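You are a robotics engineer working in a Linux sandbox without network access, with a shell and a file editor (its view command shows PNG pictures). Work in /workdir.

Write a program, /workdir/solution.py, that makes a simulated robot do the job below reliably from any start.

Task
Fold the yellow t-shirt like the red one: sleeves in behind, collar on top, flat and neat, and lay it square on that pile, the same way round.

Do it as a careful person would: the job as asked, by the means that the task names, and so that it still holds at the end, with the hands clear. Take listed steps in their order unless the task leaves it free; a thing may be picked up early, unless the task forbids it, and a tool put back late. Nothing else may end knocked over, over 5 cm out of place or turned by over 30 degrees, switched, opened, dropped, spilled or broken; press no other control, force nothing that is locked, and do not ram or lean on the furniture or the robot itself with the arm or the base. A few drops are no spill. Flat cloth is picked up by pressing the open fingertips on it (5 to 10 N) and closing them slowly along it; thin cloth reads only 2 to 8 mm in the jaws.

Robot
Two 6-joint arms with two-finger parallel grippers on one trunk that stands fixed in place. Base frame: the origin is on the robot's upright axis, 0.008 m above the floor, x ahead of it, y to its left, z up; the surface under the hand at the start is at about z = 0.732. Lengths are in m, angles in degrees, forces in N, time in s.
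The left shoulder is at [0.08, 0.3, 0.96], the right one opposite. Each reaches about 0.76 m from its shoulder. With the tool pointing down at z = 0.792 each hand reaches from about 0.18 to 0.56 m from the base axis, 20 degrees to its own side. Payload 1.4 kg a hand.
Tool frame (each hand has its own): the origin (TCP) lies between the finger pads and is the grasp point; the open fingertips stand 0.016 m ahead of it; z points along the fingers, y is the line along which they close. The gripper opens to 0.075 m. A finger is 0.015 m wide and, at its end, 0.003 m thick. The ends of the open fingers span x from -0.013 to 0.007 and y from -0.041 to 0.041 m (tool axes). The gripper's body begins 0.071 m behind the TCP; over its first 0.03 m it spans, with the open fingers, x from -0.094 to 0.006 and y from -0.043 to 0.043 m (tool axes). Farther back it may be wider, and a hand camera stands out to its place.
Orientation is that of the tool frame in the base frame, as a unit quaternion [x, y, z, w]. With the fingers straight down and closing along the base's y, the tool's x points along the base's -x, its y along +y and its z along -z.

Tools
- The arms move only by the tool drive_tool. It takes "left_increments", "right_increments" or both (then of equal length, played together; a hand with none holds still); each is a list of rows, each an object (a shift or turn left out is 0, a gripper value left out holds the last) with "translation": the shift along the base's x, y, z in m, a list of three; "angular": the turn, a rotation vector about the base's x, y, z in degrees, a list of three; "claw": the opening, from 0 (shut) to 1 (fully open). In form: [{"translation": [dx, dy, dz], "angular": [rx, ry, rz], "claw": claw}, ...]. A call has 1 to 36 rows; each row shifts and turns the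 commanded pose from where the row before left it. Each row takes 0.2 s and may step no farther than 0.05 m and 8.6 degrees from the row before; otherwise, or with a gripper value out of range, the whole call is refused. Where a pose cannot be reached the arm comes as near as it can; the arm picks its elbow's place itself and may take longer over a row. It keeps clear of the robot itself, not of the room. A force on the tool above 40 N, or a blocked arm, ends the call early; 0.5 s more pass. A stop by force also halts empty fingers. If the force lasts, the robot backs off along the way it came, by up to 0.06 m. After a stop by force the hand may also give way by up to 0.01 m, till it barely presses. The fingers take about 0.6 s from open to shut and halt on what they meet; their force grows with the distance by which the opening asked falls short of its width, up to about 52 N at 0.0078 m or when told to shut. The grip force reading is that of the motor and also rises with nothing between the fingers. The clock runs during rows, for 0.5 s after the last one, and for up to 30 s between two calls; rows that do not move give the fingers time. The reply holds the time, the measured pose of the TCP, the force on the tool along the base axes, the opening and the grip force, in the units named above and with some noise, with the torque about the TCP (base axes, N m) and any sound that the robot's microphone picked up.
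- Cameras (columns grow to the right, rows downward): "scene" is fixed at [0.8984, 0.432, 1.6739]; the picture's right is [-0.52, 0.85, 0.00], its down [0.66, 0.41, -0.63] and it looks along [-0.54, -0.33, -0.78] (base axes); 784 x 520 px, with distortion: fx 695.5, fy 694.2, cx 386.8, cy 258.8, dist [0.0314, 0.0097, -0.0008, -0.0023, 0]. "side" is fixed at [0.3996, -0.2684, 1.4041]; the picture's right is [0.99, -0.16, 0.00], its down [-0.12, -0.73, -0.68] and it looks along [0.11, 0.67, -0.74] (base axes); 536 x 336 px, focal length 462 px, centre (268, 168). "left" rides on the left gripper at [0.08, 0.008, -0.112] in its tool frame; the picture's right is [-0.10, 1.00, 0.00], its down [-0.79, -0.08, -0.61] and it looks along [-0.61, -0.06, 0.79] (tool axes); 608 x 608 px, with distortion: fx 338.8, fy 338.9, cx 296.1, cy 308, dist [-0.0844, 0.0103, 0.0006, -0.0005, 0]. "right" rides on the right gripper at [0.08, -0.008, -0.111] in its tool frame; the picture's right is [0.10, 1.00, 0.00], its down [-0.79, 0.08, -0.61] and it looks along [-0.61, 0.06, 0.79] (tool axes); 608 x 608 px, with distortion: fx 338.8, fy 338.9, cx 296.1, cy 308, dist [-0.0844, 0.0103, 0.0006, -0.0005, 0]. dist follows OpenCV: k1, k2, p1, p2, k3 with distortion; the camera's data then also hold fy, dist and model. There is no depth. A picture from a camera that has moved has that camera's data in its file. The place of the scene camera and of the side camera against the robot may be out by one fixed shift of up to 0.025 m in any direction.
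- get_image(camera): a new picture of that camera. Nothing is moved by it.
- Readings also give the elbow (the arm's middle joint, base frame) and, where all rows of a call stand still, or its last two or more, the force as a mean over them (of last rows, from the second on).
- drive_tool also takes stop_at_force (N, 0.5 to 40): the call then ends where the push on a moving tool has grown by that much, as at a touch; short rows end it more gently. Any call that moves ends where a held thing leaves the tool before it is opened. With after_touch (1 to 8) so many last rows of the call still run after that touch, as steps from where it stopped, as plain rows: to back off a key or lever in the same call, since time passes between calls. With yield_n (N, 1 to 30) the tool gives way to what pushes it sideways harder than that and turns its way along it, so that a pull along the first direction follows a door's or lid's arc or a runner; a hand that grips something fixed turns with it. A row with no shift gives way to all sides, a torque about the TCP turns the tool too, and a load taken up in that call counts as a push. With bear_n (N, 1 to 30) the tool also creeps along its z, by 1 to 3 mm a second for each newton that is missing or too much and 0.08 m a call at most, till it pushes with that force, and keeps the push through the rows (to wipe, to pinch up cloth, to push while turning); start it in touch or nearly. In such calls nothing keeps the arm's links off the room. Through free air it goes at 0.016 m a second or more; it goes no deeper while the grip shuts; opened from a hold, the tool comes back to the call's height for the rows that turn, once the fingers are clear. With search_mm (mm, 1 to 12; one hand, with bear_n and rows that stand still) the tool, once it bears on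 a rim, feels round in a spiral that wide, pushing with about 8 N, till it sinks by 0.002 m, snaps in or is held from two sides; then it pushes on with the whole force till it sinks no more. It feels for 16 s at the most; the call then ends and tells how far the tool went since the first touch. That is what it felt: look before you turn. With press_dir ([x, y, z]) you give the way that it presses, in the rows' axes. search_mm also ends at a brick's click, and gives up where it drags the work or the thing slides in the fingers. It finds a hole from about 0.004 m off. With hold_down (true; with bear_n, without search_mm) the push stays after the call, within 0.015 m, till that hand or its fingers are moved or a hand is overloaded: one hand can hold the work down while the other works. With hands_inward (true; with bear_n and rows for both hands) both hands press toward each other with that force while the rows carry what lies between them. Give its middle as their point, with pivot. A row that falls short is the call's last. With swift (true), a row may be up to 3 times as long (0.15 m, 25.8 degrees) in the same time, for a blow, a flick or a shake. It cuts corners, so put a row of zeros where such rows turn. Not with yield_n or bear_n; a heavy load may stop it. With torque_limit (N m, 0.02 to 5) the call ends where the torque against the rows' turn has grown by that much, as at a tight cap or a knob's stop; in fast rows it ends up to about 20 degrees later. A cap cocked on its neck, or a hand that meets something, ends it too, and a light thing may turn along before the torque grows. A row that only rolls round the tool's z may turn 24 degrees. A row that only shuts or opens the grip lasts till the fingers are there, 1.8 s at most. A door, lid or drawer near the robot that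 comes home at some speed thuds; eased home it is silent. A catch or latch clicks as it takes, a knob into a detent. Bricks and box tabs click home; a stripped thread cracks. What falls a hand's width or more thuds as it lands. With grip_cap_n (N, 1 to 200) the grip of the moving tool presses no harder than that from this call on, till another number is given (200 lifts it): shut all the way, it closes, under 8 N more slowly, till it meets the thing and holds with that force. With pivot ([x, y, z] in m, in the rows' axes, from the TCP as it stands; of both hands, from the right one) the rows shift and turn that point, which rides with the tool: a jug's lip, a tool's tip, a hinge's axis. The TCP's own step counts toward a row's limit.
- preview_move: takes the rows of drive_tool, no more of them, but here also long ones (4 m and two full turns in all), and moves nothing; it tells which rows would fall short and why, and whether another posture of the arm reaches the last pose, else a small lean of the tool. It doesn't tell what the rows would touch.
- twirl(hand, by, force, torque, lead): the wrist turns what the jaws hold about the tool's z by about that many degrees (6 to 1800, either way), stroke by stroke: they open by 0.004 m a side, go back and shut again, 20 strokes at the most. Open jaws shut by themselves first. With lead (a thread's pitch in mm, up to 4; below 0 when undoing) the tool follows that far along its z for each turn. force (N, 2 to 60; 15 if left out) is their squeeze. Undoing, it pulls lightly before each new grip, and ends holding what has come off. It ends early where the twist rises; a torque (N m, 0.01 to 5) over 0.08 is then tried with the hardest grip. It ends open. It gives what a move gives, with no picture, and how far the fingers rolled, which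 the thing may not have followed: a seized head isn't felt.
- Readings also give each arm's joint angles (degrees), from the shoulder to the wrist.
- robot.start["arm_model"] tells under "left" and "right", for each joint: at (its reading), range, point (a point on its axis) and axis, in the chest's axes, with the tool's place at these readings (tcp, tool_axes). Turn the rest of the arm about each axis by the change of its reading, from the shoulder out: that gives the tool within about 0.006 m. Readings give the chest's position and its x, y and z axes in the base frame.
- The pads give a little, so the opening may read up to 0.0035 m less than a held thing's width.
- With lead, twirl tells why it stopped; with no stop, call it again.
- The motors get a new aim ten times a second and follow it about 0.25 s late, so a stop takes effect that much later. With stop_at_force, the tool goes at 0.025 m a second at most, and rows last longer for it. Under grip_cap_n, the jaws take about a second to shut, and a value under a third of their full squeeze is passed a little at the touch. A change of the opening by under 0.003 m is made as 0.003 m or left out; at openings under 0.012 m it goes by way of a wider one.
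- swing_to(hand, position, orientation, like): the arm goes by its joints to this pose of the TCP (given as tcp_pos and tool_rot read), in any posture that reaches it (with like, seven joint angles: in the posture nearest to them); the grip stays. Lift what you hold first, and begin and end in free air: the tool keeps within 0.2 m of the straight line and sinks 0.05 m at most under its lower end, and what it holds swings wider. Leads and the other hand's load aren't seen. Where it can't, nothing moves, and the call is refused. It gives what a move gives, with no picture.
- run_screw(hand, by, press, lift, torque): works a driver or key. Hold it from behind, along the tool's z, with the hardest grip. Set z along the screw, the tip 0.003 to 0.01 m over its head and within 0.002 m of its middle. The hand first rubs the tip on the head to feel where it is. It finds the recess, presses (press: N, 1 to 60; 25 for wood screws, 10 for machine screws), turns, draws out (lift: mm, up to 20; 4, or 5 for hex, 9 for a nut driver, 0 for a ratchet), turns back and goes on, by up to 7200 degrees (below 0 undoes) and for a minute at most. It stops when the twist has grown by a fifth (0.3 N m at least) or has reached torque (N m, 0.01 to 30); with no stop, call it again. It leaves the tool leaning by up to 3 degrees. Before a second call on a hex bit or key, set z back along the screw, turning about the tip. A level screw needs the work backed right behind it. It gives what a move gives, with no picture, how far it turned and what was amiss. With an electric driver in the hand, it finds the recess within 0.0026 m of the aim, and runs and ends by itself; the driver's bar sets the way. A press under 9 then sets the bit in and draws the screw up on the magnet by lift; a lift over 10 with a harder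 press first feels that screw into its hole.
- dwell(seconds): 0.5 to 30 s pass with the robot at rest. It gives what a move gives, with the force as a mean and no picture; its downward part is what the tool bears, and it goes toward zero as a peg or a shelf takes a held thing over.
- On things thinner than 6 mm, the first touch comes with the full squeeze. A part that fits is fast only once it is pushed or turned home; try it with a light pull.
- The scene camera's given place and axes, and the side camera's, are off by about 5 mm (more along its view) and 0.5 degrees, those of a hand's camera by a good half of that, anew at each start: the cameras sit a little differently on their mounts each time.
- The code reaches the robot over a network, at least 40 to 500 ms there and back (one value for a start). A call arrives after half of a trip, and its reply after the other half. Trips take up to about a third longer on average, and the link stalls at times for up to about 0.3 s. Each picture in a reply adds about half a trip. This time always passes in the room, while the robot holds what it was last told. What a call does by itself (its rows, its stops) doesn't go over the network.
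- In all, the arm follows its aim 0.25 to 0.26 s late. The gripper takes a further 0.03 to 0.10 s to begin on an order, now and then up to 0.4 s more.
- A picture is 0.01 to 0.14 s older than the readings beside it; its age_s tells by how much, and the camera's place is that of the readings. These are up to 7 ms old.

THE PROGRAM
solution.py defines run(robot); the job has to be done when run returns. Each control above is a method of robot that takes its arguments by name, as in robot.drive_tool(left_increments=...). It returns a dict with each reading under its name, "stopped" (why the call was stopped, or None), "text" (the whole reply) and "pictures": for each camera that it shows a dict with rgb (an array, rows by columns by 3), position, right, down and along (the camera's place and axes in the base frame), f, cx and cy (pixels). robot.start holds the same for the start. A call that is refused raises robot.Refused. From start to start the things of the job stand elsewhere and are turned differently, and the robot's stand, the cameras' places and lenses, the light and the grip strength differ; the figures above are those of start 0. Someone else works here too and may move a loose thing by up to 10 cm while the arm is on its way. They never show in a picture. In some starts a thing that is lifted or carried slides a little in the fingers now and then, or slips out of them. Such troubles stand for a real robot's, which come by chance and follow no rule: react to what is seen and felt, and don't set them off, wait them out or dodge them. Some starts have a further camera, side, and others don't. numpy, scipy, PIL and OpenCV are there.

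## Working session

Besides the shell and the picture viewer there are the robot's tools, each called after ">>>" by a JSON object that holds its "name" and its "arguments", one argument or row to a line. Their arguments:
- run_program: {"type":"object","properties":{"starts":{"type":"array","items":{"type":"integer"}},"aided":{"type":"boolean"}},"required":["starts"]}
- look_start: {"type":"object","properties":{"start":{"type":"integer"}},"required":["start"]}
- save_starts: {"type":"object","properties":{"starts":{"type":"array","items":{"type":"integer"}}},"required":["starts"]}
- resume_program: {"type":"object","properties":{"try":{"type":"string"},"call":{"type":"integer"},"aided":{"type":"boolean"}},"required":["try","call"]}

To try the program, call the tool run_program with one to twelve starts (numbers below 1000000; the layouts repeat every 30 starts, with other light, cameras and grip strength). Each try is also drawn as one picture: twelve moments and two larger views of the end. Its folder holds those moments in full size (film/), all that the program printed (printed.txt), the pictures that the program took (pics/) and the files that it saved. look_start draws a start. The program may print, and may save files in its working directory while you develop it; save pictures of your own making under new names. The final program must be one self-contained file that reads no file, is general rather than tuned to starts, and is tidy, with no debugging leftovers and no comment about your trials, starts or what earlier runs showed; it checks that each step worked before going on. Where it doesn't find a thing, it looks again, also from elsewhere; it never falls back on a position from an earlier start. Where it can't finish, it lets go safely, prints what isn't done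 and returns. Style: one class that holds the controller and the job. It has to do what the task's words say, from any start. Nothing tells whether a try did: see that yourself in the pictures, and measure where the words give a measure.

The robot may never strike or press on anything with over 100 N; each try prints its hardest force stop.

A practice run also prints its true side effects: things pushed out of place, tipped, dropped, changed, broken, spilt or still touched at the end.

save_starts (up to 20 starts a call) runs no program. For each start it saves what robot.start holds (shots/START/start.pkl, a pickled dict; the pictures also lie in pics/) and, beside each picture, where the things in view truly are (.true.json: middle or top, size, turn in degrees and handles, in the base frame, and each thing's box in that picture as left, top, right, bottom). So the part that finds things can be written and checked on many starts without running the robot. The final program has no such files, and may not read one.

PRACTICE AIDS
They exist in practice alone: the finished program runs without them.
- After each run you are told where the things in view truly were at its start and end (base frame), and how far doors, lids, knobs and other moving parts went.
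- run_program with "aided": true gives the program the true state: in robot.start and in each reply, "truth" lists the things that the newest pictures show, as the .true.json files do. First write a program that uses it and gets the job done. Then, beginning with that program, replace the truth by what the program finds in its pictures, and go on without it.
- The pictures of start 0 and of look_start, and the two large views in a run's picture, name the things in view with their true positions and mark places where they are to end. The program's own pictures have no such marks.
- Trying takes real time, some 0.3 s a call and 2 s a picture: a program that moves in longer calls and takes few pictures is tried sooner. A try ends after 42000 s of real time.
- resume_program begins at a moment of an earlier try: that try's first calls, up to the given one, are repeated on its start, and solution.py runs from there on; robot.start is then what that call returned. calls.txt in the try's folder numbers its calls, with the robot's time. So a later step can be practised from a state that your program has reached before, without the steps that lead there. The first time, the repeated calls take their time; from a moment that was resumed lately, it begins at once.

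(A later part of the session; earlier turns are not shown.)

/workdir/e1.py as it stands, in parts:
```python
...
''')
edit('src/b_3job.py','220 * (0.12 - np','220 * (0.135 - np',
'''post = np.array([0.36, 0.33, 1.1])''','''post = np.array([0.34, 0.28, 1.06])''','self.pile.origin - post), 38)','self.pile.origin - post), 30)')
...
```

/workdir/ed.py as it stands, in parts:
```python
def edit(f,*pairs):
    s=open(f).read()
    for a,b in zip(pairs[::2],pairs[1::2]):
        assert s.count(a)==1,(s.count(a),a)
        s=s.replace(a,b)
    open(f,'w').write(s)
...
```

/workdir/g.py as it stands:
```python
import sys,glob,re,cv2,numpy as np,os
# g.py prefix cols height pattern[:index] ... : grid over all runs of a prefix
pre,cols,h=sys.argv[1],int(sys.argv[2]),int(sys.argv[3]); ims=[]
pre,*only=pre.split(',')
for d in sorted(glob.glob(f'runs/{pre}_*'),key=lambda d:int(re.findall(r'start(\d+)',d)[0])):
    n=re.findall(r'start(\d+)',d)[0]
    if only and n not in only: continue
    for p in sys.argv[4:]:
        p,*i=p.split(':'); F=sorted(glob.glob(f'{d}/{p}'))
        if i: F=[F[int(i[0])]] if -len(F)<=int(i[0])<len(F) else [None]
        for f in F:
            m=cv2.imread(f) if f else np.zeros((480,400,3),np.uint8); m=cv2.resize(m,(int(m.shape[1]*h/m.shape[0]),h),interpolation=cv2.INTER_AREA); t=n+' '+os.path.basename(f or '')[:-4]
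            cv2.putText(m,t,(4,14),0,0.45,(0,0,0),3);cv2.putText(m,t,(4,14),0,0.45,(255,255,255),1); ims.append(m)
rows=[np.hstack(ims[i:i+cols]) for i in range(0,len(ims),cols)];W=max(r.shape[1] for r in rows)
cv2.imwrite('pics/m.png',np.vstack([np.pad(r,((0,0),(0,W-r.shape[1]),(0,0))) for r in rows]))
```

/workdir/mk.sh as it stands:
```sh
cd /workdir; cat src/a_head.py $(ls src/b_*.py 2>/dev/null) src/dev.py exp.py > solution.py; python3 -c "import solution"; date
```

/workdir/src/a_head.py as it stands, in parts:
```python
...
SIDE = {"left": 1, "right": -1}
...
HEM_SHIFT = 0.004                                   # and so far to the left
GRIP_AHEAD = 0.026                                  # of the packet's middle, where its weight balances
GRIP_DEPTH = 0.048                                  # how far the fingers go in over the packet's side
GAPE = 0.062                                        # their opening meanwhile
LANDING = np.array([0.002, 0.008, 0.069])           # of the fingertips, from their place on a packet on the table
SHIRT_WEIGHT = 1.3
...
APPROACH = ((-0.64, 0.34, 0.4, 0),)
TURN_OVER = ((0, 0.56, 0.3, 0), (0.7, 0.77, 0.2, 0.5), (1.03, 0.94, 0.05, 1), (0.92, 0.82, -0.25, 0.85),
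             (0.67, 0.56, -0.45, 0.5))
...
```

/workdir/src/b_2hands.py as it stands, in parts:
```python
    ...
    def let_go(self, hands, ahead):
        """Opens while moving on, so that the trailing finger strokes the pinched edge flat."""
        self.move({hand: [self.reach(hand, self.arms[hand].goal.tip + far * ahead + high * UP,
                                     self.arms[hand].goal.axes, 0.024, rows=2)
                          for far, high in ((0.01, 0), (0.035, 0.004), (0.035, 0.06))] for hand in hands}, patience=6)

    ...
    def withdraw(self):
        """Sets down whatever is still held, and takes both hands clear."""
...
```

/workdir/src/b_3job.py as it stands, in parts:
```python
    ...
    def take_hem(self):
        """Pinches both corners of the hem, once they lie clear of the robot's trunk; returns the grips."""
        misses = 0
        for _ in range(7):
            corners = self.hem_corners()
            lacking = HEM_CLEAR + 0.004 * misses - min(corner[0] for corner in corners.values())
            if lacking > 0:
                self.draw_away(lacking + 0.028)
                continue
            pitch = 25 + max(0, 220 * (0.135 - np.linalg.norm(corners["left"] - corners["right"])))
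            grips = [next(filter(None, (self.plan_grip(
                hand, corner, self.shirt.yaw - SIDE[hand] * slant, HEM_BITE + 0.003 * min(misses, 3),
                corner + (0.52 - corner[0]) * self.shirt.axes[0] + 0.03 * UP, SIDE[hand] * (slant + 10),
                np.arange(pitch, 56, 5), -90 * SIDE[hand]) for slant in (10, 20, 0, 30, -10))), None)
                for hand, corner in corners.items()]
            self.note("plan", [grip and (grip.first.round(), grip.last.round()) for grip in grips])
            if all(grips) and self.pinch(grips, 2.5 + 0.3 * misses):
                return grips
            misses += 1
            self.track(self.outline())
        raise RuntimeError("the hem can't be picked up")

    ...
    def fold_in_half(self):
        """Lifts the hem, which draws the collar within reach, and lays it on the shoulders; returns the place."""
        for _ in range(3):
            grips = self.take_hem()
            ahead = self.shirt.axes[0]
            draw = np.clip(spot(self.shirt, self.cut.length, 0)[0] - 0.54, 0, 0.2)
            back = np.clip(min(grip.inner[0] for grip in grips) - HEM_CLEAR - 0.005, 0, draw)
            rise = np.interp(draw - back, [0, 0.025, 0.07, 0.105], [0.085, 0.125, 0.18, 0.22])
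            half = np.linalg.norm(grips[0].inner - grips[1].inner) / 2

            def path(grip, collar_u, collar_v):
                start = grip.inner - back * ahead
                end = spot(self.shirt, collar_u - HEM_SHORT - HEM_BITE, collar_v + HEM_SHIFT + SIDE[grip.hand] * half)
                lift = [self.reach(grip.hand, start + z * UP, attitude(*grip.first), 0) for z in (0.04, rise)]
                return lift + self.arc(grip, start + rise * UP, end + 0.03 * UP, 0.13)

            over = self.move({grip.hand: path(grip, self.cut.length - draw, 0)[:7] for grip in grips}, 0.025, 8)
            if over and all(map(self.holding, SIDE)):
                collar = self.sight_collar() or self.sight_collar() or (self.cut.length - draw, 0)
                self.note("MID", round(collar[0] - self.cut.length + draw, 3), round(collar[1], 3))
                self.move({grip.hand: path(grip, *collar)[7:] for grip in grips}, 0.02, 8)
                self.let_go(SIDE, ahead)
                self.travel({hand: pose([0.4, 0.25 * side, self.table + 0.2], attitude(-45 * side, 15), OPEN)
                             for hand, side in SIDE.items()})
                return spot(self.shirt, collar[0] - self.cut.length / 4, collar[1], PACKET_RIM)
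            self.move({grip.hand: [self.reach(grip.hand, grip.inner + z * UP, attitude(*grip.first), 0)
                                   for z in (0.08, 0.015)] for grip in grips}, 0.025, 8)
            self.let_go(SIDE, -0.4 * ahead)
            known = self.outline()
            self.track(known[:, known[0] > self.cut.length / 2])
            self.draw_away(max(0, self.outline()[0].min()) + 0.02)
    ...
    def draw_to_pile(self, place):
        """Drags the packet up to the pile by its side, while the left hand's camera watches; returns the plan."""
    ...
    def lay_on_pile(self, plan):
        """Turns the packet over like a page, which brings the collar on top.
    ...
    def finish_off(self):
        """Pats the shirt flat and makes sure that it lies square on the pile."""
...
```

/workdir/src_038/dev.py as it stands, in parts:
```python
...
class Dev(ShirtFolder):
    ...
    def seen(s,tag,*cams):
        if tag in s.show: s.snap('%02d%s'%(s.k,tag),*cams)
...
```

>>> {"name": "run_program", "arguments": {
  "starts": [781,782,785,786,788,790,791,792,793,794,796,797]
}}

```text
start 781: the program ran to its end; ended at 251 s after 142 calls; force stops 0; side effects: none; picture: runs/039_start781/film.png
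truly, at the start (base frame, m): yellow t-shirt middle [0.441, 0.044, 0.734], its own corners (two of the hem, then the upper outer ends) [[0.246, -0.119, 0.733], [0.228, 0.182, 0.734], [0.529, 0.279, 0.735], [0.556, -0.18, 0.735]], the middle of its top edge [0.621, 0.054, 0.733], 100% lying open; folded red t-shirt middle [0.324, -0.447, 0.762], turned -92.0 degrees; folded white t-shirt middle [0.329, -0.442, 0.741], turned -94.0 degrees
truly, at the end (base frame, m): yellow t-shirt middle [0.317, -0.449, 0.784], its own corners (two of the hem, then the upper outer ends) [[0.406, -0.422, 0.779], [0.398, -0.508, 0.774], [0.34, -0.405, 0.781], [0.342, -0.486, 0.794]], the middle of its top edge [0.418, -0.46, 0.774], 29% lying open; folded red t-shirt middle [0.324, -0.447, 0.762], turned -92.0 degrees; folded white t-shirt middle [0.329, -0.442, 0.741], turned -94.0 degrees

start 782: the program ran to its end; ended at 285 s after 142 calls; force stops 0; side effects: none; picture: runs/039_start782/film.png
truly, at the start (base frame, m): yellow t-shirt middle [0.448, 0.079, 0.749], its own corners (two of the hem, then the upper outer ends) [[0.253, -0.084, 0.748], [0.234, 0.217, 0.749], [0.535, 0.315, 0.749], [0.563, -0.144, 0.749]], the middle of its top edge [0.628, 0.09, 0.748], 100% lying open; folded red t-shirt middle [0.545, -0.316, 0.777], turned -116.0 degrees; folded white t-shirt middle [0.546, -0.311, 0.756], turned -119.0 degrees
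truly, at the end (base frame, m): yellow t-shirt middle [0.537, -0.317, 0.799], its own corners (two of the hem, then the upper outer ends) [[0.624, -0.337, 0.8], [0.586, -0.4, 0.789], [0.58, -0.294, 0.8], [0.54, -0.364, 0.806]], the middle of its top edge [0.628, -0.364, 0.79], 28% lying open; folded red t-shirt middle [0.545, -0.316, 0.777], turned -116.0 degrees; folded white t-shirt middle [0.546, -0.311, 0.756], turned -119.0 degrees

start 785: the program ran to its end; ended at 251 s after 142 calls; force stops 0; side effects: none; picture: runs/039_start785/film.png
truly, at the start (base frame, m): yellow t-shirt middle [0.411, 0.12, 0.746], its own corners (two of the hem, then the upper outer ends) [[0.239, -0.066, 0.746], [0.182, 0.229, 0.747], [0.467, 0.365, 0.747], [0.554, -0.087, 0.747]], the middle of its top edge [0.588, 0.154, 0.746], 100% lying open; folded red t-shirt middle [0.386, -0.381, 0.775], turned -58.0 degrees; folded white t-shirt middle [0.386, -0.374, 0.754], turned -61.0 degrees
truly, at the end (base frame, m): yellow t-shirt middle [0.378, -0.382, 0.797], its own corners (two of the hem, then the upper outer ends) [[0.443, -0.312, 0.789], [0.437, -0.366, 0.786], [0.369, -0.338, 0.794], [0.417, -0.414, 0.807]], the middle of its top edge [0.465, -0.331, 0.786], 28% lying open; folded red t-shirt middle [0.386, -0.381, 0.775], turned -58.0 degrees; folded white t-shirt middle [0.386, -0.374, 0.754], turned -61.0 degrees

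start 786: the program ran to its end; ended at 260 s after 133 calls; force stops 0; side effects: none; picture: runs/039_start786/film.png
truly, at the start (base frame, m): yellow t-shirt middle [0.469, -0.093, 0.735], its own corners (two of the hem, then the upper outer ends) [[0.236, -0.195, 0.735], [0.303, 0.099, 0.735], [0.619, 0.109, 0.736], [0.517, -0.34, 0.736]], the middle of its top edge [0.645, -0.133, 0.735], 100% lying open; folded red t-shirt middle [0.344, -0.508, 0.763], turned -122.0 degrees; folded white t-shirt middle [0.346, -0.507, 0.743], turned -124.0 degrees
truly, at the end (base frame, m): yellow t-shirt middle [0.338, -0.503, 0.784], its own corners (two of the hem, then the upper outer ends) [[0.438, -0.519, 0.781], [0.371, -0.608, 0.776], [0.359, -0.474, 0.781], [0.334, -0.542, 0.784]], the middle of its top edge [0.426, -0.552, 0.778], 31% lying open; folded red t-shirt middle [0.344, -0.508, 0.763], turned -122.0 degrees; folded white t-shirt middle [0.346, -0.507, 0.743], turned -124.0 degrees
Not done: the shirt doesn't lie neatly folded on the pile (the shirt on the pile hasn't the size of the others).

start 788: the program ran to its end; ended at 284 s after 142 calls; force stops 0; side effects: none; picture: runs/039_start788/film.png
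truly, at the start (base frame, m): yellow t-shirt middle [0.432, -0.118, 0.75], its own corners (two of the hem, then the upper outer ends) [[0.189, -0.195, 0.749], [0.286, 0.091, 0.75], [0.601, 0.068, 0.75], [0.454, -0.368, 0.75]], the middle of its top edge [0.602, -0.175, 0.749], 100% lying open; folded red t-shirt middle [0.431, -0.512, 0.778], turned -61.0 degrees; folded white t-shirt middle [0.43, -0.509, 0.757], turned -63.0 degrees
truly, at the end (base frame, m): yellow t-shirt middle [0.428, -0.515, 0.8], its own corners (two of the hem, then the upper outer ends) [[0.489, -0.443, 0.798], [0.523, -0.523, 0.79], [0.433, -0.471, 0.802], [0.471, -0.539, 0.806]], the middle of its top edge [0.517, -0.465, 0.789], 29% lying open; folded red t-shirt middle [0.431, -0.512, 0.778], turned -60.0 degrees; folded white t-shirt middle [0.43, -0.509, 0.757], turned -63.0 degrees

start 790: the program ran to its end; ended at 270 s after 144 calls; force stops 0; side effects: none; picture: runs/039_start790/film.png
truly, at the start (base frame, m): yellow t-shirt middle [0.483, -0.016, 0.75], its own corners (two of the hem, then the upper outer ends) [[0.273, -0.16, 0.75], [0.284, 0.141, 0.751], [0.592, 0.211, 0.751], [0.577, -0.249, 0.751]], the middle of its top edge [0.663, -0.022, 0.75], 100% lying open; folded red t-shirt middle [0.503, -0.448, 0.778], turned -56.0 degrees; folded white t-shirt middle [0.503, -0.446, 0.758], turned -59.0 degrees
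truly, at the end (base frame, m): yellow t-shirt middle [0.506, -0.448, 0.801], its own corners (two of the hem, then the upper outer ends) [[0.565, -0.387, 0.793], [0.561, -0.411, 0.79], [0.506, -0.413, 0.798], [0.539, -0.465, 0.81]], the middle of its top edge [0.582, -0.386, 0.788], 28% lying open; folded red t-shirt middle [0.503, -0.448, 0.778], turned -56.0 degrees; folded white t-shirt middle [0.503, -0.446, 0.758], turned -59.0 degrees

start 791: the program ran to its end; ended at 276 s after 133 calls; force stops 0; side effects: none; picture: runs/039_start791/film.png
truly, at the start (base frame, m): yellow t-shirt middle [0.494, -0.082, 0.733], its own corners (two of the hem, then the upper outer ends) [[0.286, -0.227, 0.733], [0.293, 0.074, 0.733], [0.601, 0.146, 0.734], [0.59, -0.314, 0.734]], the middle of its top edge [0.675, -0.086, 0.732], 100% lying open; folded red t-shirt middle [0.366, -0.484, 0.761], turned -60.0 degrees; folded white t-shirt middle [0.366, -0.478, 0.741], turned -63.0 degrees
truly, at the end (base frame, m): yellow t-shirt middle [0.372, -0.499, 0.783], its own corners (two of the hem, then the upper outer ends) [[0.429, -0.427, 0.779], [0.464, -0.503, 0.786], [0.388, -0.482, 0.776], [0.406, -0.519, 0.793]], the middle of its top edge [0.455, -0.444, 0.773], 29% lying open; folded red t-shirt middle [0.366, -0.484, 0.761], turned -60.0 degrees; folded white t-shirt middle [0.366, -0.478, 0.741], turned -63.0 degrees

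start 792: the program ran to its end; ended at 279 s after 142 calls; force stops 0; side effects: none; picture: runs/039_start792/film.png
truly, at the start (base frame, m): yellow t-shirt middle [0.398, 0.018, 0.74], its own corners (two of the hem, then the upper outer ends) [[0.203, -0.145, 0.74], [0.184, 0.156, 0.741], [0.485, 0.254, 0.741], [0.513, -0.205, 0.741]], the middle of its top edge [0.578, 0.029, 0.74], 100% lying open; folded red t-shirt middle [0.271, -0.335, 0.769], turned -95.0 degrees; folded white t-shirt middle [0.276, -0.33, 0.748], turned -97.0 degrees
truly, at the end (base frame, m): yellow t-shirt middle [0.266, -0.341, 0.79], its own corners (two of the hem, then the upper outer ends) [[0.36, -0.317, 0.789], [0.333, -0.39, 0.78], [0.294, -0.329, 0.786], [0.278, -0.368, 0.794]], the middle of its top edge [0.364, -0.354, 0.782], 29% lying open; folded red t-shirt middle [0.27, -0.335, 0.769], turned -95.0 degrees; folded white t-shirt middle [0.276, -0.33, 0.748], turned -97.0 degrees

start 793: the program ran to its end; ended at 283 s after 142 calls; force stops 0; side effects: none; picture: runs/039_start793/film.png
truly, at the start (base frame, m): yellow t-shirt middle [0.408, 0.089, 0.745], its own corners (two of the hem, then the upper outer ends) [[0.206, -0.065, 0.744], [0.2, 0.236, 0.745], [0.505, 0.321, 0.745], [0.514, -0.139, 0.745]], the middle of its top edge [0.588, 0.093, 0.744], 100% lying open; folded red t-shirt middle [0.493, -0.323, 0.773], turned -116.0 degrees; folded white t-shirt middle [0.494, -0.319, 0.752], turned -119.0 degrees
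truly, at the end (base frame, m): yellow t-shirt middle [0.481, -0.328, 0.796], its own corners (two of the hem, then the upper outer ends) [[0.558, -0.352, 0.792], [0.533, -0.408, 0.784], [0.518, -0.305, 0.793], [0.488, -0.373, 0.804]], the middle of its top edge [0.576, -0.369, 0.786], 28% lying open; folded red t-shirt middle [0.493, -0.323, 0.773], turned -116.0 degrees; folded white t-shirt middle [0.494, -0.319, 0.752], turned -119.0 degrees

start 794: the program ran to its end; ended at 230 s after 133 calls; force stops 0; side effects: none; picture: runs/039_start794/film.png
truly, at the start (base frame, m): yellow t-shirt middle [0.476, 0.041, 0.747], its own corners (two of the hem, then the upper outer ends) [[0.286, -0.129, 0.747], [0.257, 0.171, 0.747], [0.554, 0.28, 0.748], [0.599, -0.178, 0.748]], the middle of its top edge [0.655, 0.058, 0.746], 100% lying open; folded red t-shirt middle [0.457, -0.337, 0.775], turned -71.0 degrees; folded white t-shirt middle [0.46, -0.327, 0.755], turned -73.0 degrees
truly, at the end (base frame, m): yellow t-shirt middle [0.457, -0.343, 0.798], its own corners (two of the hem, then the upper outer ends) [[0.529, -0.293, 0.792], [0.528, -0.341, 0.787], [0.464, -0.296, 0.796], [0.483, -0.367, 0.808]], the middle of its top edge [0.545, -0.3, 0.787], 27% lying open; folded red t-shirt middle [0.457, -0.337, 0.775], turned -71.0 degrees; folded white t-shirt middle [0.46, -0.327, 0.755], turned -73.0 degrees

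start 796: the program ran to its end; ended at 252 s after 133 calls; force stops 0; side effects: none; picture: runs/039_start796/film.png
truly, at the start (base frame, m): yellow t-shirt middle [0.454, -0.002, 0.735], its own corners (two of the hem, then the upper outer ends) [[0.24, -0.14, 0.735], [0.259, 0.161, 0.735], [0.569, 0.222, 0.736], [0.541, -0.238, 0.736]], the middle of its top edge [0.634, -0.013, 0.734], 100% lying open; folded red t-shirt middle [0.462, -0.487, 0.763], turned -56.0 degrees; folded white t-shirt middle [0.461, -0.486, 0.743], turned -58.0 degrees
truly, at the end (base frame, m): yellow t-shirt middle [0.462, -0.486, 0.785], its own corners (two of the hem, then the upper outer ends) [[0.529, -0.414, 0.779], [0.555, -0.489, 0.775], [0.465, -0.438, 0.783], [0.505, -0.51, 0.792]], the middle of its top edge [0.542, -0.429, 0.777], 28% lying open; folded red t-shirt middle [0.462, -0.488, 0.763], turned -56.0 degrees; folded white t-shirt middle [0.461, -0.486, 0.743], turned -58.0 degrees

start 797: the program ran to its end; ended at 229 s after 133 calls; force stops 0; side effects: none; picture: runs/039_start797/film.png
truly, at the start (base frame, m): yellow t-shirt middle [0.461, 0.063, 0.737], its own corners (two of the hem, then the upper outer ends) [[0.235, -0.052, 0.737], [0.284, 0.245, 0.738], [0.599, 0.274, 0.738], [0.523, -0.181, 0.738]], the middle of its top edge [0.639, 0.034, 0.737], 100% lying open; folded red t-shirt middle [0.42, -0.315, 0.765], turned -75.0 degrees; folded white t-shirt middle [0.423, -0.305, 0.745], turned -78.0 degrees
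truly, at the end (base frame, m): yellow t-shirt middle [0.418, -0.322, 0.788], its own corners (two of the hem, then the upper outer ends) [[0.495, -0.276, 0.779], [0.493, -0.355, 0.785], [0.425, -0.268, 0.786], [0.455, -0.35, 0.796]], the middle of its top edge [0.515, -0.298, 0.777], 27% lying open; folded red t-shirt middle [0.42, -0.314, 0.765], turned -75.0 degrees; folded white t-shirt middle [0.423, -0.305, 0.745], turned -78.0 degrees
```

```bash
cd /workdir && python3 ev.py 039
```

```text
781 off [4 0] yaw -2 size [198 186] edges [-1  4  0  4] worst size/edge [6 4] 
782 off [ 2 -3] yaw -2 size [197 180] edges [-1 -2  4  0] worst size/edge [2 4] 
785 off [3 3] yaw 1 size [195 180] edges [-7  2 -1  3] worst size/edge [4 7] 
786 off [ 5 -6] yaw 0 size [194 204] edges [-8  3 18  6] worst size/edge [24 18] Not done: the shirt doesn't lie neatly folded on the pile (the shirt on the pile hasn't the size of the others).
788 off [ 4 -3] yaw 2 size [194 188] edges [-7  3  7  1] worst size/edge [8 7] 
790 off [ 9 -1] yaw 2 size [191 176] edges [-14   6   1  -2] worst size/edge [ 8 14] 
791 off [  7 -14] yaw 3 size [197 186] edges [ -8   8  19 -10] worst size/edge [ 6 19] 
792 off [  5 -10] yaw -5 size [194 195] edges [-1  7 15  0] worst size/edge [15 15] 
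793 off [ 2 -6] yaw 1 size [201 179] edges [-1  3  5 -6] worst size/edge [2 6] 
794 off [ 7 -6] yaw 5 size [195 179] edges [-3  7  8 -4] worst size/edge [4 8] 
796 off [7 1] yaw -2 size [195 178] edges [-10   7  -1  -1] worst size/edge [ 4 10] 
797 off [ 6 -7] yaw -1 size [196 174] edges [ -7   5   4 -10] worst size/edge [ 6 10] 
```

View /workdir/pics/m.png

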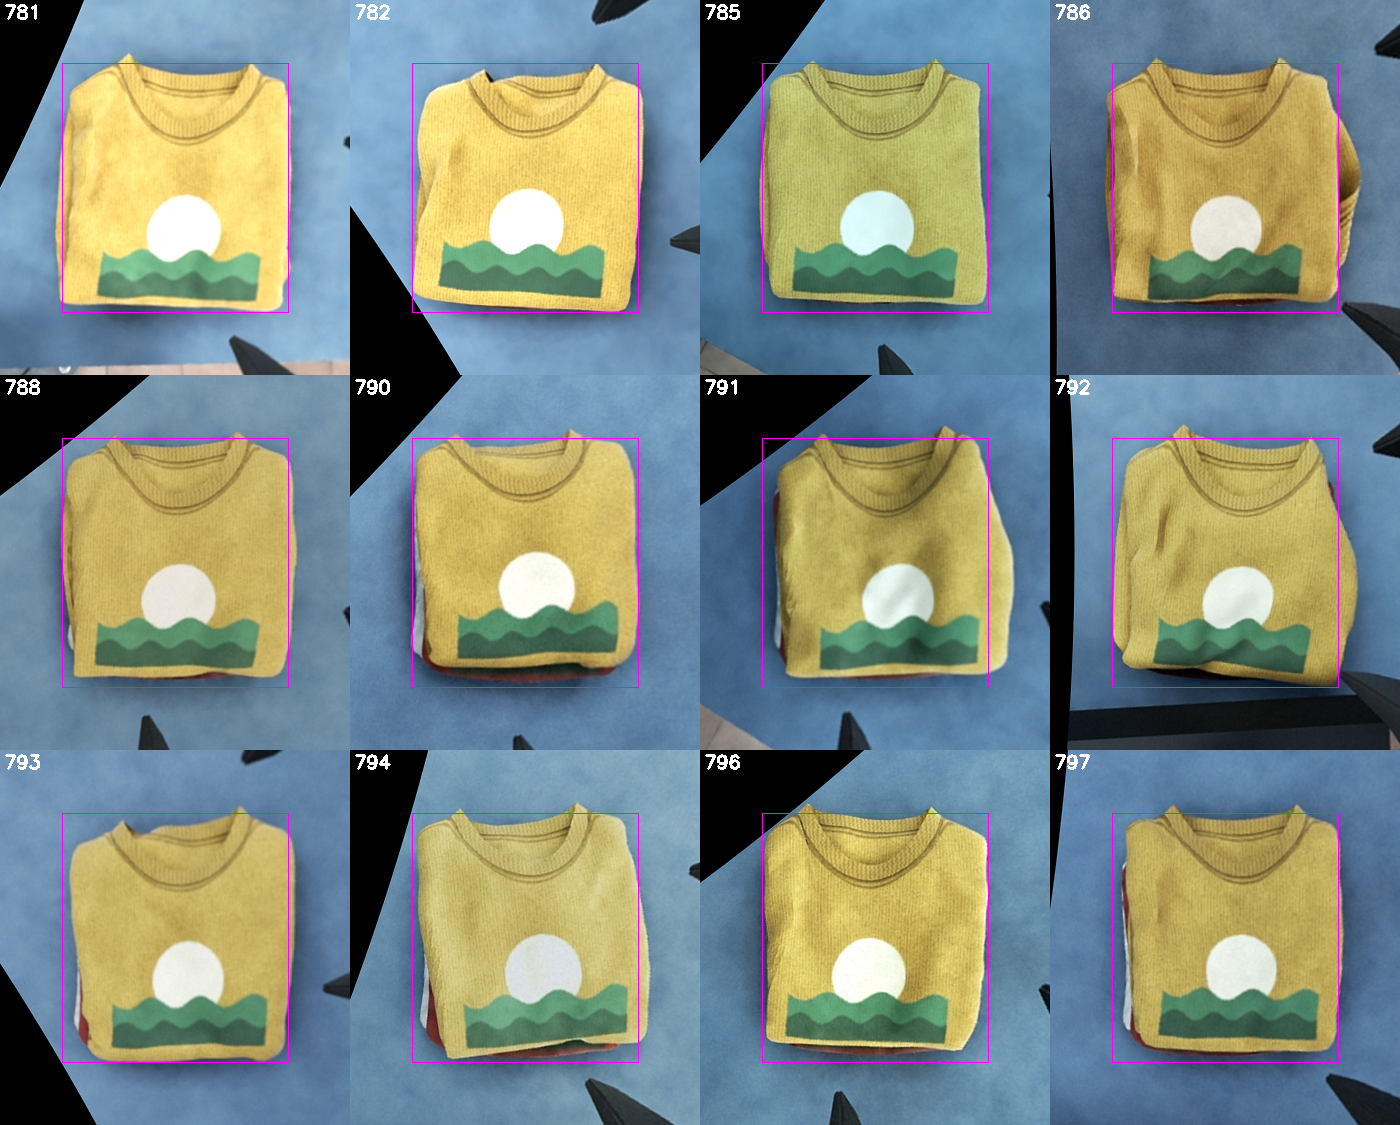

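```bash
cd /workdir && python3 g.py 039,786,791,792 5 380 'pics/*left.png:-4' 'pics/*left.png:-2' 'pics/*right.png:-4' 'pics/*right.png:-2' 'pics/*right.png:-1'
```

```text
(no output)
```

View /workdir/pics/m.png

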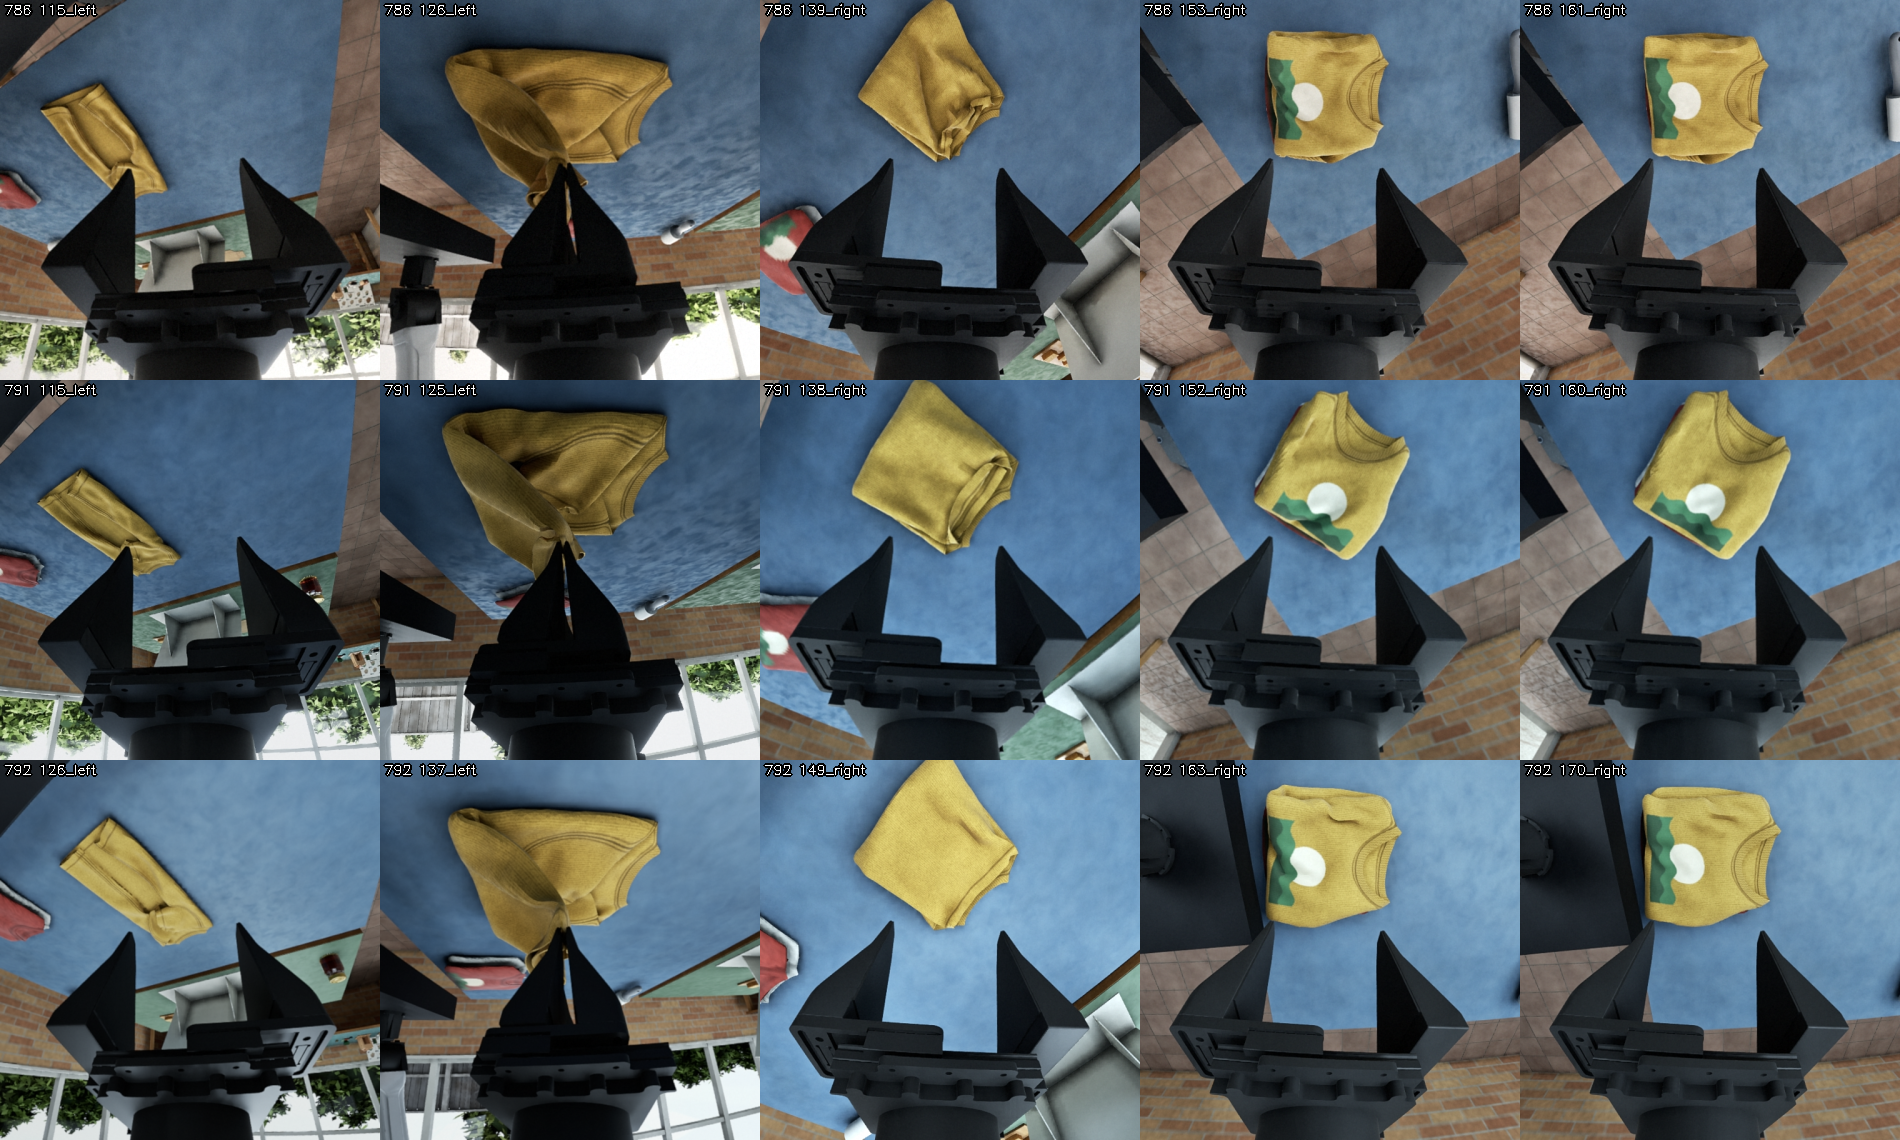

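```bash
cd /workdir && for r in 037_start696 035_start606 035_start611 038_start720; do echo $r; grep SIDE runs/$r/log.txt | tr '\n' ' '; sed -n '/^SAVED strip/,/^SAVED half/p' runs/$r/log.txt | grep -v -e WRONG | sed -e 's/F \[[^]]*\]//' -e 's/  */ /g' -e 's/array//g' | awk '/^plan|^PINCH|^MID/{print} /^fold_in_half|^let_go/{n=2;next} n>0{print;n--}'; done; python3 g.py '03[3-8],606,696,611,608,735,739,706,705' 8 280 'T*packet.jpg:-1'; cp pics/m.png pics/m1.png; python3 g.py '03[3-8],606,696,611,608,735,739,706,705' 8 315 'T02*'; python3 -c "
import cv2,numpy as np
a,b=cv2.imread('pics/m.png'),cv2.imread('pics/m1.png');w=min(a.shape[1],b.shape[1]);cv2.imwrite('pics/m.png',np.vstack([a[:,:w],b[:,:w]]))"
```

```text
037_start696
SIDE [88, 91, 92, 91, 89] SIDE [84, 97, 95, 93, 86] plan [(([-114., 27., 0.]), ([-94., 27., 0.])), (([86., 27., 0.]), ([66., 27., 0.]))]
PINCH 2.0 2.8
 l [ 0.4374 -0.03 0.1227] err [ 1.4 -1.5 -3.6] [-0.2 -0.1 -0.5] w 0.002 60.0 q [ 40 38 77 41 69 -54]
 r [ 0.4088 -0.1438 0.1253] err [ 0.6 -0.3 -0.9] [ 0.2 -0.1 0.5] w 0.0027 59.7 q [ 20 17 110 34 70 -49]
MID 0.005 -0.013
 l [ 0.5146 -0.0594 0.0272] err [ 2.3 -0.8 -2.8] [-0. -0.2 -0.4] w 0.002 60.2 q [ 37 66 48 42 69 -54]
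 r [ 0.4851 -0.1739 0.0309] err [ 0.5 -0.2 0.9] [ 0. -0.2 0.3] w 0.0027 60.1 q [ 13 40 99 25 69 -54]
 l [ 0.5464 -0.0665 0.0773] err [ 0.1 0.3 -12.7] [0.8 0.9 0. ] w 0.0244 0.0 q [ 36 64 42 44 68 -56]
 r [ 0.5193 -0.1832 0.0847] err [ 0.7 -1.3 -5.3] [0.1 0.4 0. ] w 0.0238 0.0 q [ 10 41 83 41 68 -56]
035_start606
SIDE [81, 86, 85, 85, 88] SIDE [94, 98, 98, 94, 88] plan [(([-115., 27., 0.]), ([-95., 27., 0.])), (([85., 27., 0.]), ([65., 27., 0.]))]
PINCH 1.8 2.9
 l [ 0.4404 -0.0309 0.124 ] err [ 2.8 -2.1 -2.2] [-0.3 -0.2 -1. ] w 0.0018 59.9 q [ 40 39 73 44 69 -56]
 r [ 0.4085 -0.1461 0.1257] err [ 0.7 -0.7 -0.4] [ 0.3 -0.2 0.3] w 0.0029 59.4 q [ 20 16 109 36 71 -48]
MID 0.006 -0.001
 l [ 0.5214 -0.0545 0.0303] err [ 3.8 -2.9 0.3] [-0.1 -0.6 -0.4] w 0.0018 60.3 q [ 37 67 44 46 69 -57]
 r [ 0.489 -0.1683 0.0325] err [ 1.6 -0.2 2.5] [ 0.1 -0.6 0.2] w 0.0029 59.8 q [ 14 39 97 26 70 -52]
 l [ 0.5494 -0.0595 0.0762] err [ -2.1 0.9 -13.8] [ 0.6 1.1 -0.1] w 0.0238 0.0 q [ 35 65 39 47 68 -58]
 r [ 0.5215 -0.1781 0.0841] err [ 0.3 -1.2 -5.9] [-0.2 0.2 -0.2] w 0.0245 0.1 q [ 12 41 81 42 70 -54]
035_start611
SIDE [78, 83, 82, 83, 90] SIDE [88, 93, 94, 96, 93] plan [(([-100., 29., 0.]), ([-80., 29., 0.])), (([100., 29., 0.]), ([80., 29., 0.]))]
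PINCH 3.2 3.2
 l [ 0.4149 -0.0229 0.1262] err [1.4 2.5 0.1] [ 0.2 -0.6 0.5] w 0.0032 12.2 q [ 38 33 87 36 70 -35]
 r [ 0.4151 -0.135 0.123 ] err [ 1. 1.4 -3.1] [ 0.7 -0.1 0.5] w 0.0032 19.5 q [ 19 18 108 36 63 -64]
MID -0.006 0.003
 l [ 0.4854 -0.0202 0.0301] err [0.4 2.5 0.1] [ 1. -0.2 0.9] w 0.0032 12.8 q [ 33 53 74 31 70 -38]
 r [ 0.4863 -0.1326 0.0286] err [ 0.4 0.9 -1.4] [ 0.3 0.1 -0.1] w 0.0032 19.0 q [ 16 41 96 26 63 -64]
 l [ 0.5208 -0.0185 0.0833] err [ 0.8 3.9 -6.7] [1. 0.3 0.6] w 0.0244 0.2 q [ 31 58 51 49 69 -40]
 r [ 0.5203 -0.1323 0.0827] err [-0.5 1. -7.3] [0.2 0.5 0.1] w 0.0238 0.0 q [ 15 43 79 42 63 -65]
038_start720
SIDE [76, 83, 80, 80, 82] SIDE [88, 86, 87, 88, 89] plan [(([-102., 29., 0.]), ([-82., 29., 0.])), (([98., 34., 0.]), ([78., 34., 0.]))]
PINCH 2.3 2.9
 l [0.4169 0.2259 0.1267] err [0.3 0.2 0.7] [ 0. -0.6 0.3] w 0.0023 51.6 q [ 3 19 104 52 60 -77]
 r [0.4139 0.115 0.1277] err [1.2 0.6 1.7] [ 0.4 -0.2 0.4] w 0.0029 51.6 q [ 46 43 70 36 72 -26]
MID -0.002 0.003
 l [0.4924 0.228 0.0292] err [ 1. 1.8 -0.8] [ 0.2 -0.4 0.5] w 0.0023 51.9 q [ 2 42 91 40 60 -75]
 r [0.49 0.1176 0.032 ] err [2.4 2.7 2. ] [ 0.2 -0.5 0.3] w 0.0029 52.4 q [ 41 65 51 34 71 -30]
 l [0.5265 0.2266 0.0833] err [ 0.1 1.6 -6.7] [0.2 0.2 0.6] w 0.0244 0.1 q [ 2 45 72 56 60 -75]
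 r [0.5265 0.1137 0.0876] err [ 4. -0. -2.4] [ 0.1 -0.7 -0.1] w 0.0244 0.1 q [ 38 67 36 44 70 -32]
```

View /workdir/pics/m.png

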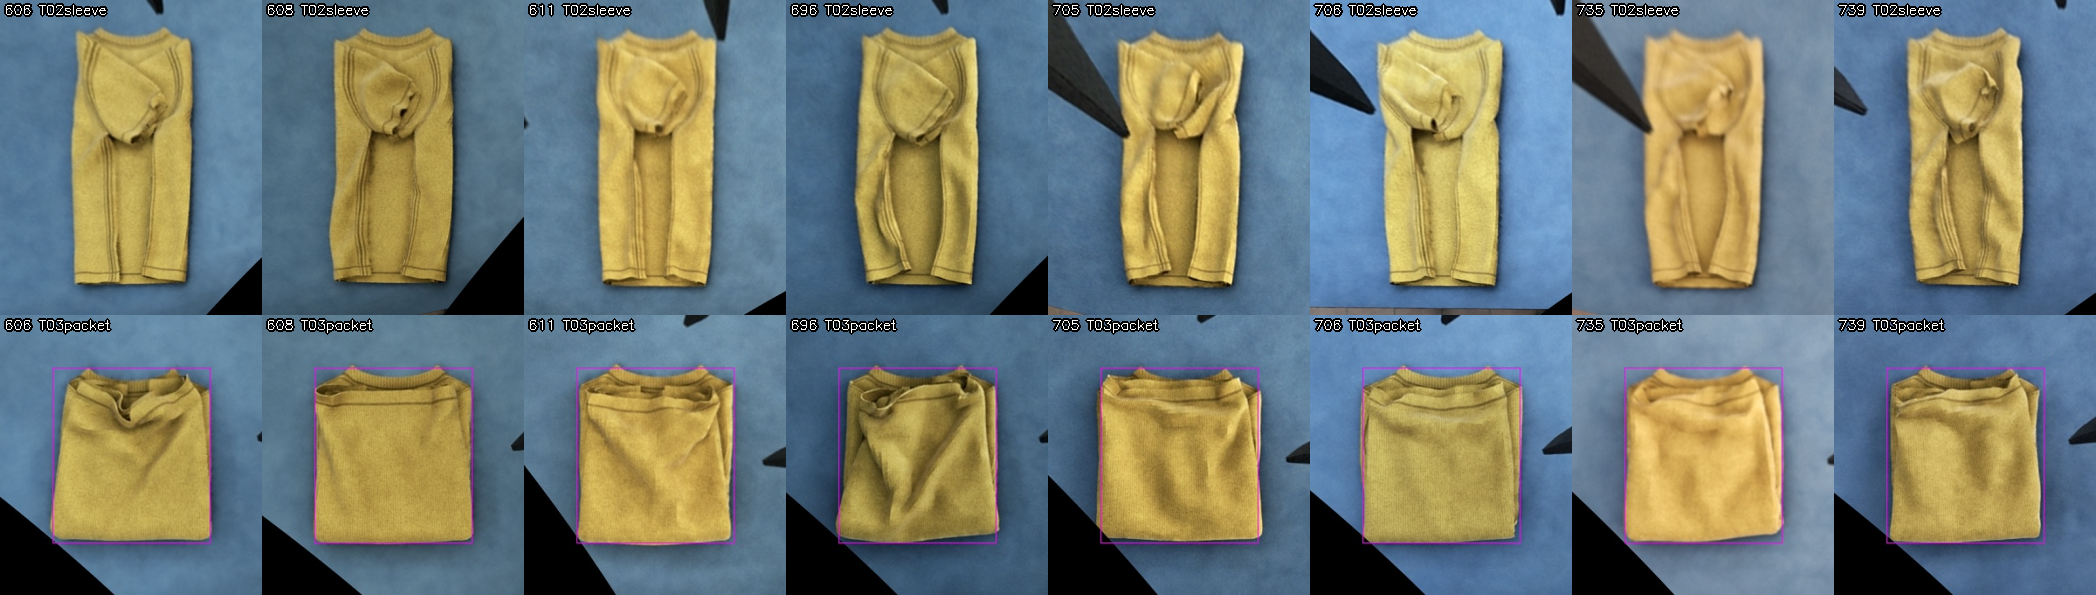

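```bash
cd /workdir && python3 - <<'E'
from ed import *
edit('src/a_head.py',
'LANDING = np.array([0.002, 0.008, 0.069])           #','LANDING = np.array([0.0, 0.009, 0.069])             #',
'''(0.7, 0.77, 0.2, 0.5), (1.03, 0.94, 0.05, 1), (0.92, 0.82, -0.25, 0.85),''','''(0.7, 0.75, 0.2, 0.5), (1.02, 0.91, 0.05, 1), (0.91, 0.8, -0.25, 0.85),''',
'''GRIP_AHEAD = 0.026 ''','''HEM_STRETCH = 0.003                                 # each hand goes so far outward, to keep it taut
GRIP_AHEAD = 0.026 ''')
edit('src/b_3job.py','''grips[1].inner) / 2
''','''grips[1].inner) / 2 + HEM_STRETCH
''',
'''                self.let_go(SIDE, ahead)
''','''                self.seen("laid", "left", "right", "scene")
                self.let_go(SIDE, ahead)
''',
'''                return grips
''','''                self.seen("hem", "left", "right")
                return grips
''')
E
cat > exp.py <<'E'
SHOW=("laid","hem")
BASE={}
V={816:{'HEM_STRETCH':0},846:{'HEM_STRETCH':0},936:{'HEM_STRETCH':0.006}}
def resumed(c):
    c.lay_on_pile(c.draw_to_pile(c.place)); c.finish_off(); c.withdraw()
E
sh mk.sh
```

```text
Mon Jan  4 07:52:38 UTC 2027
```

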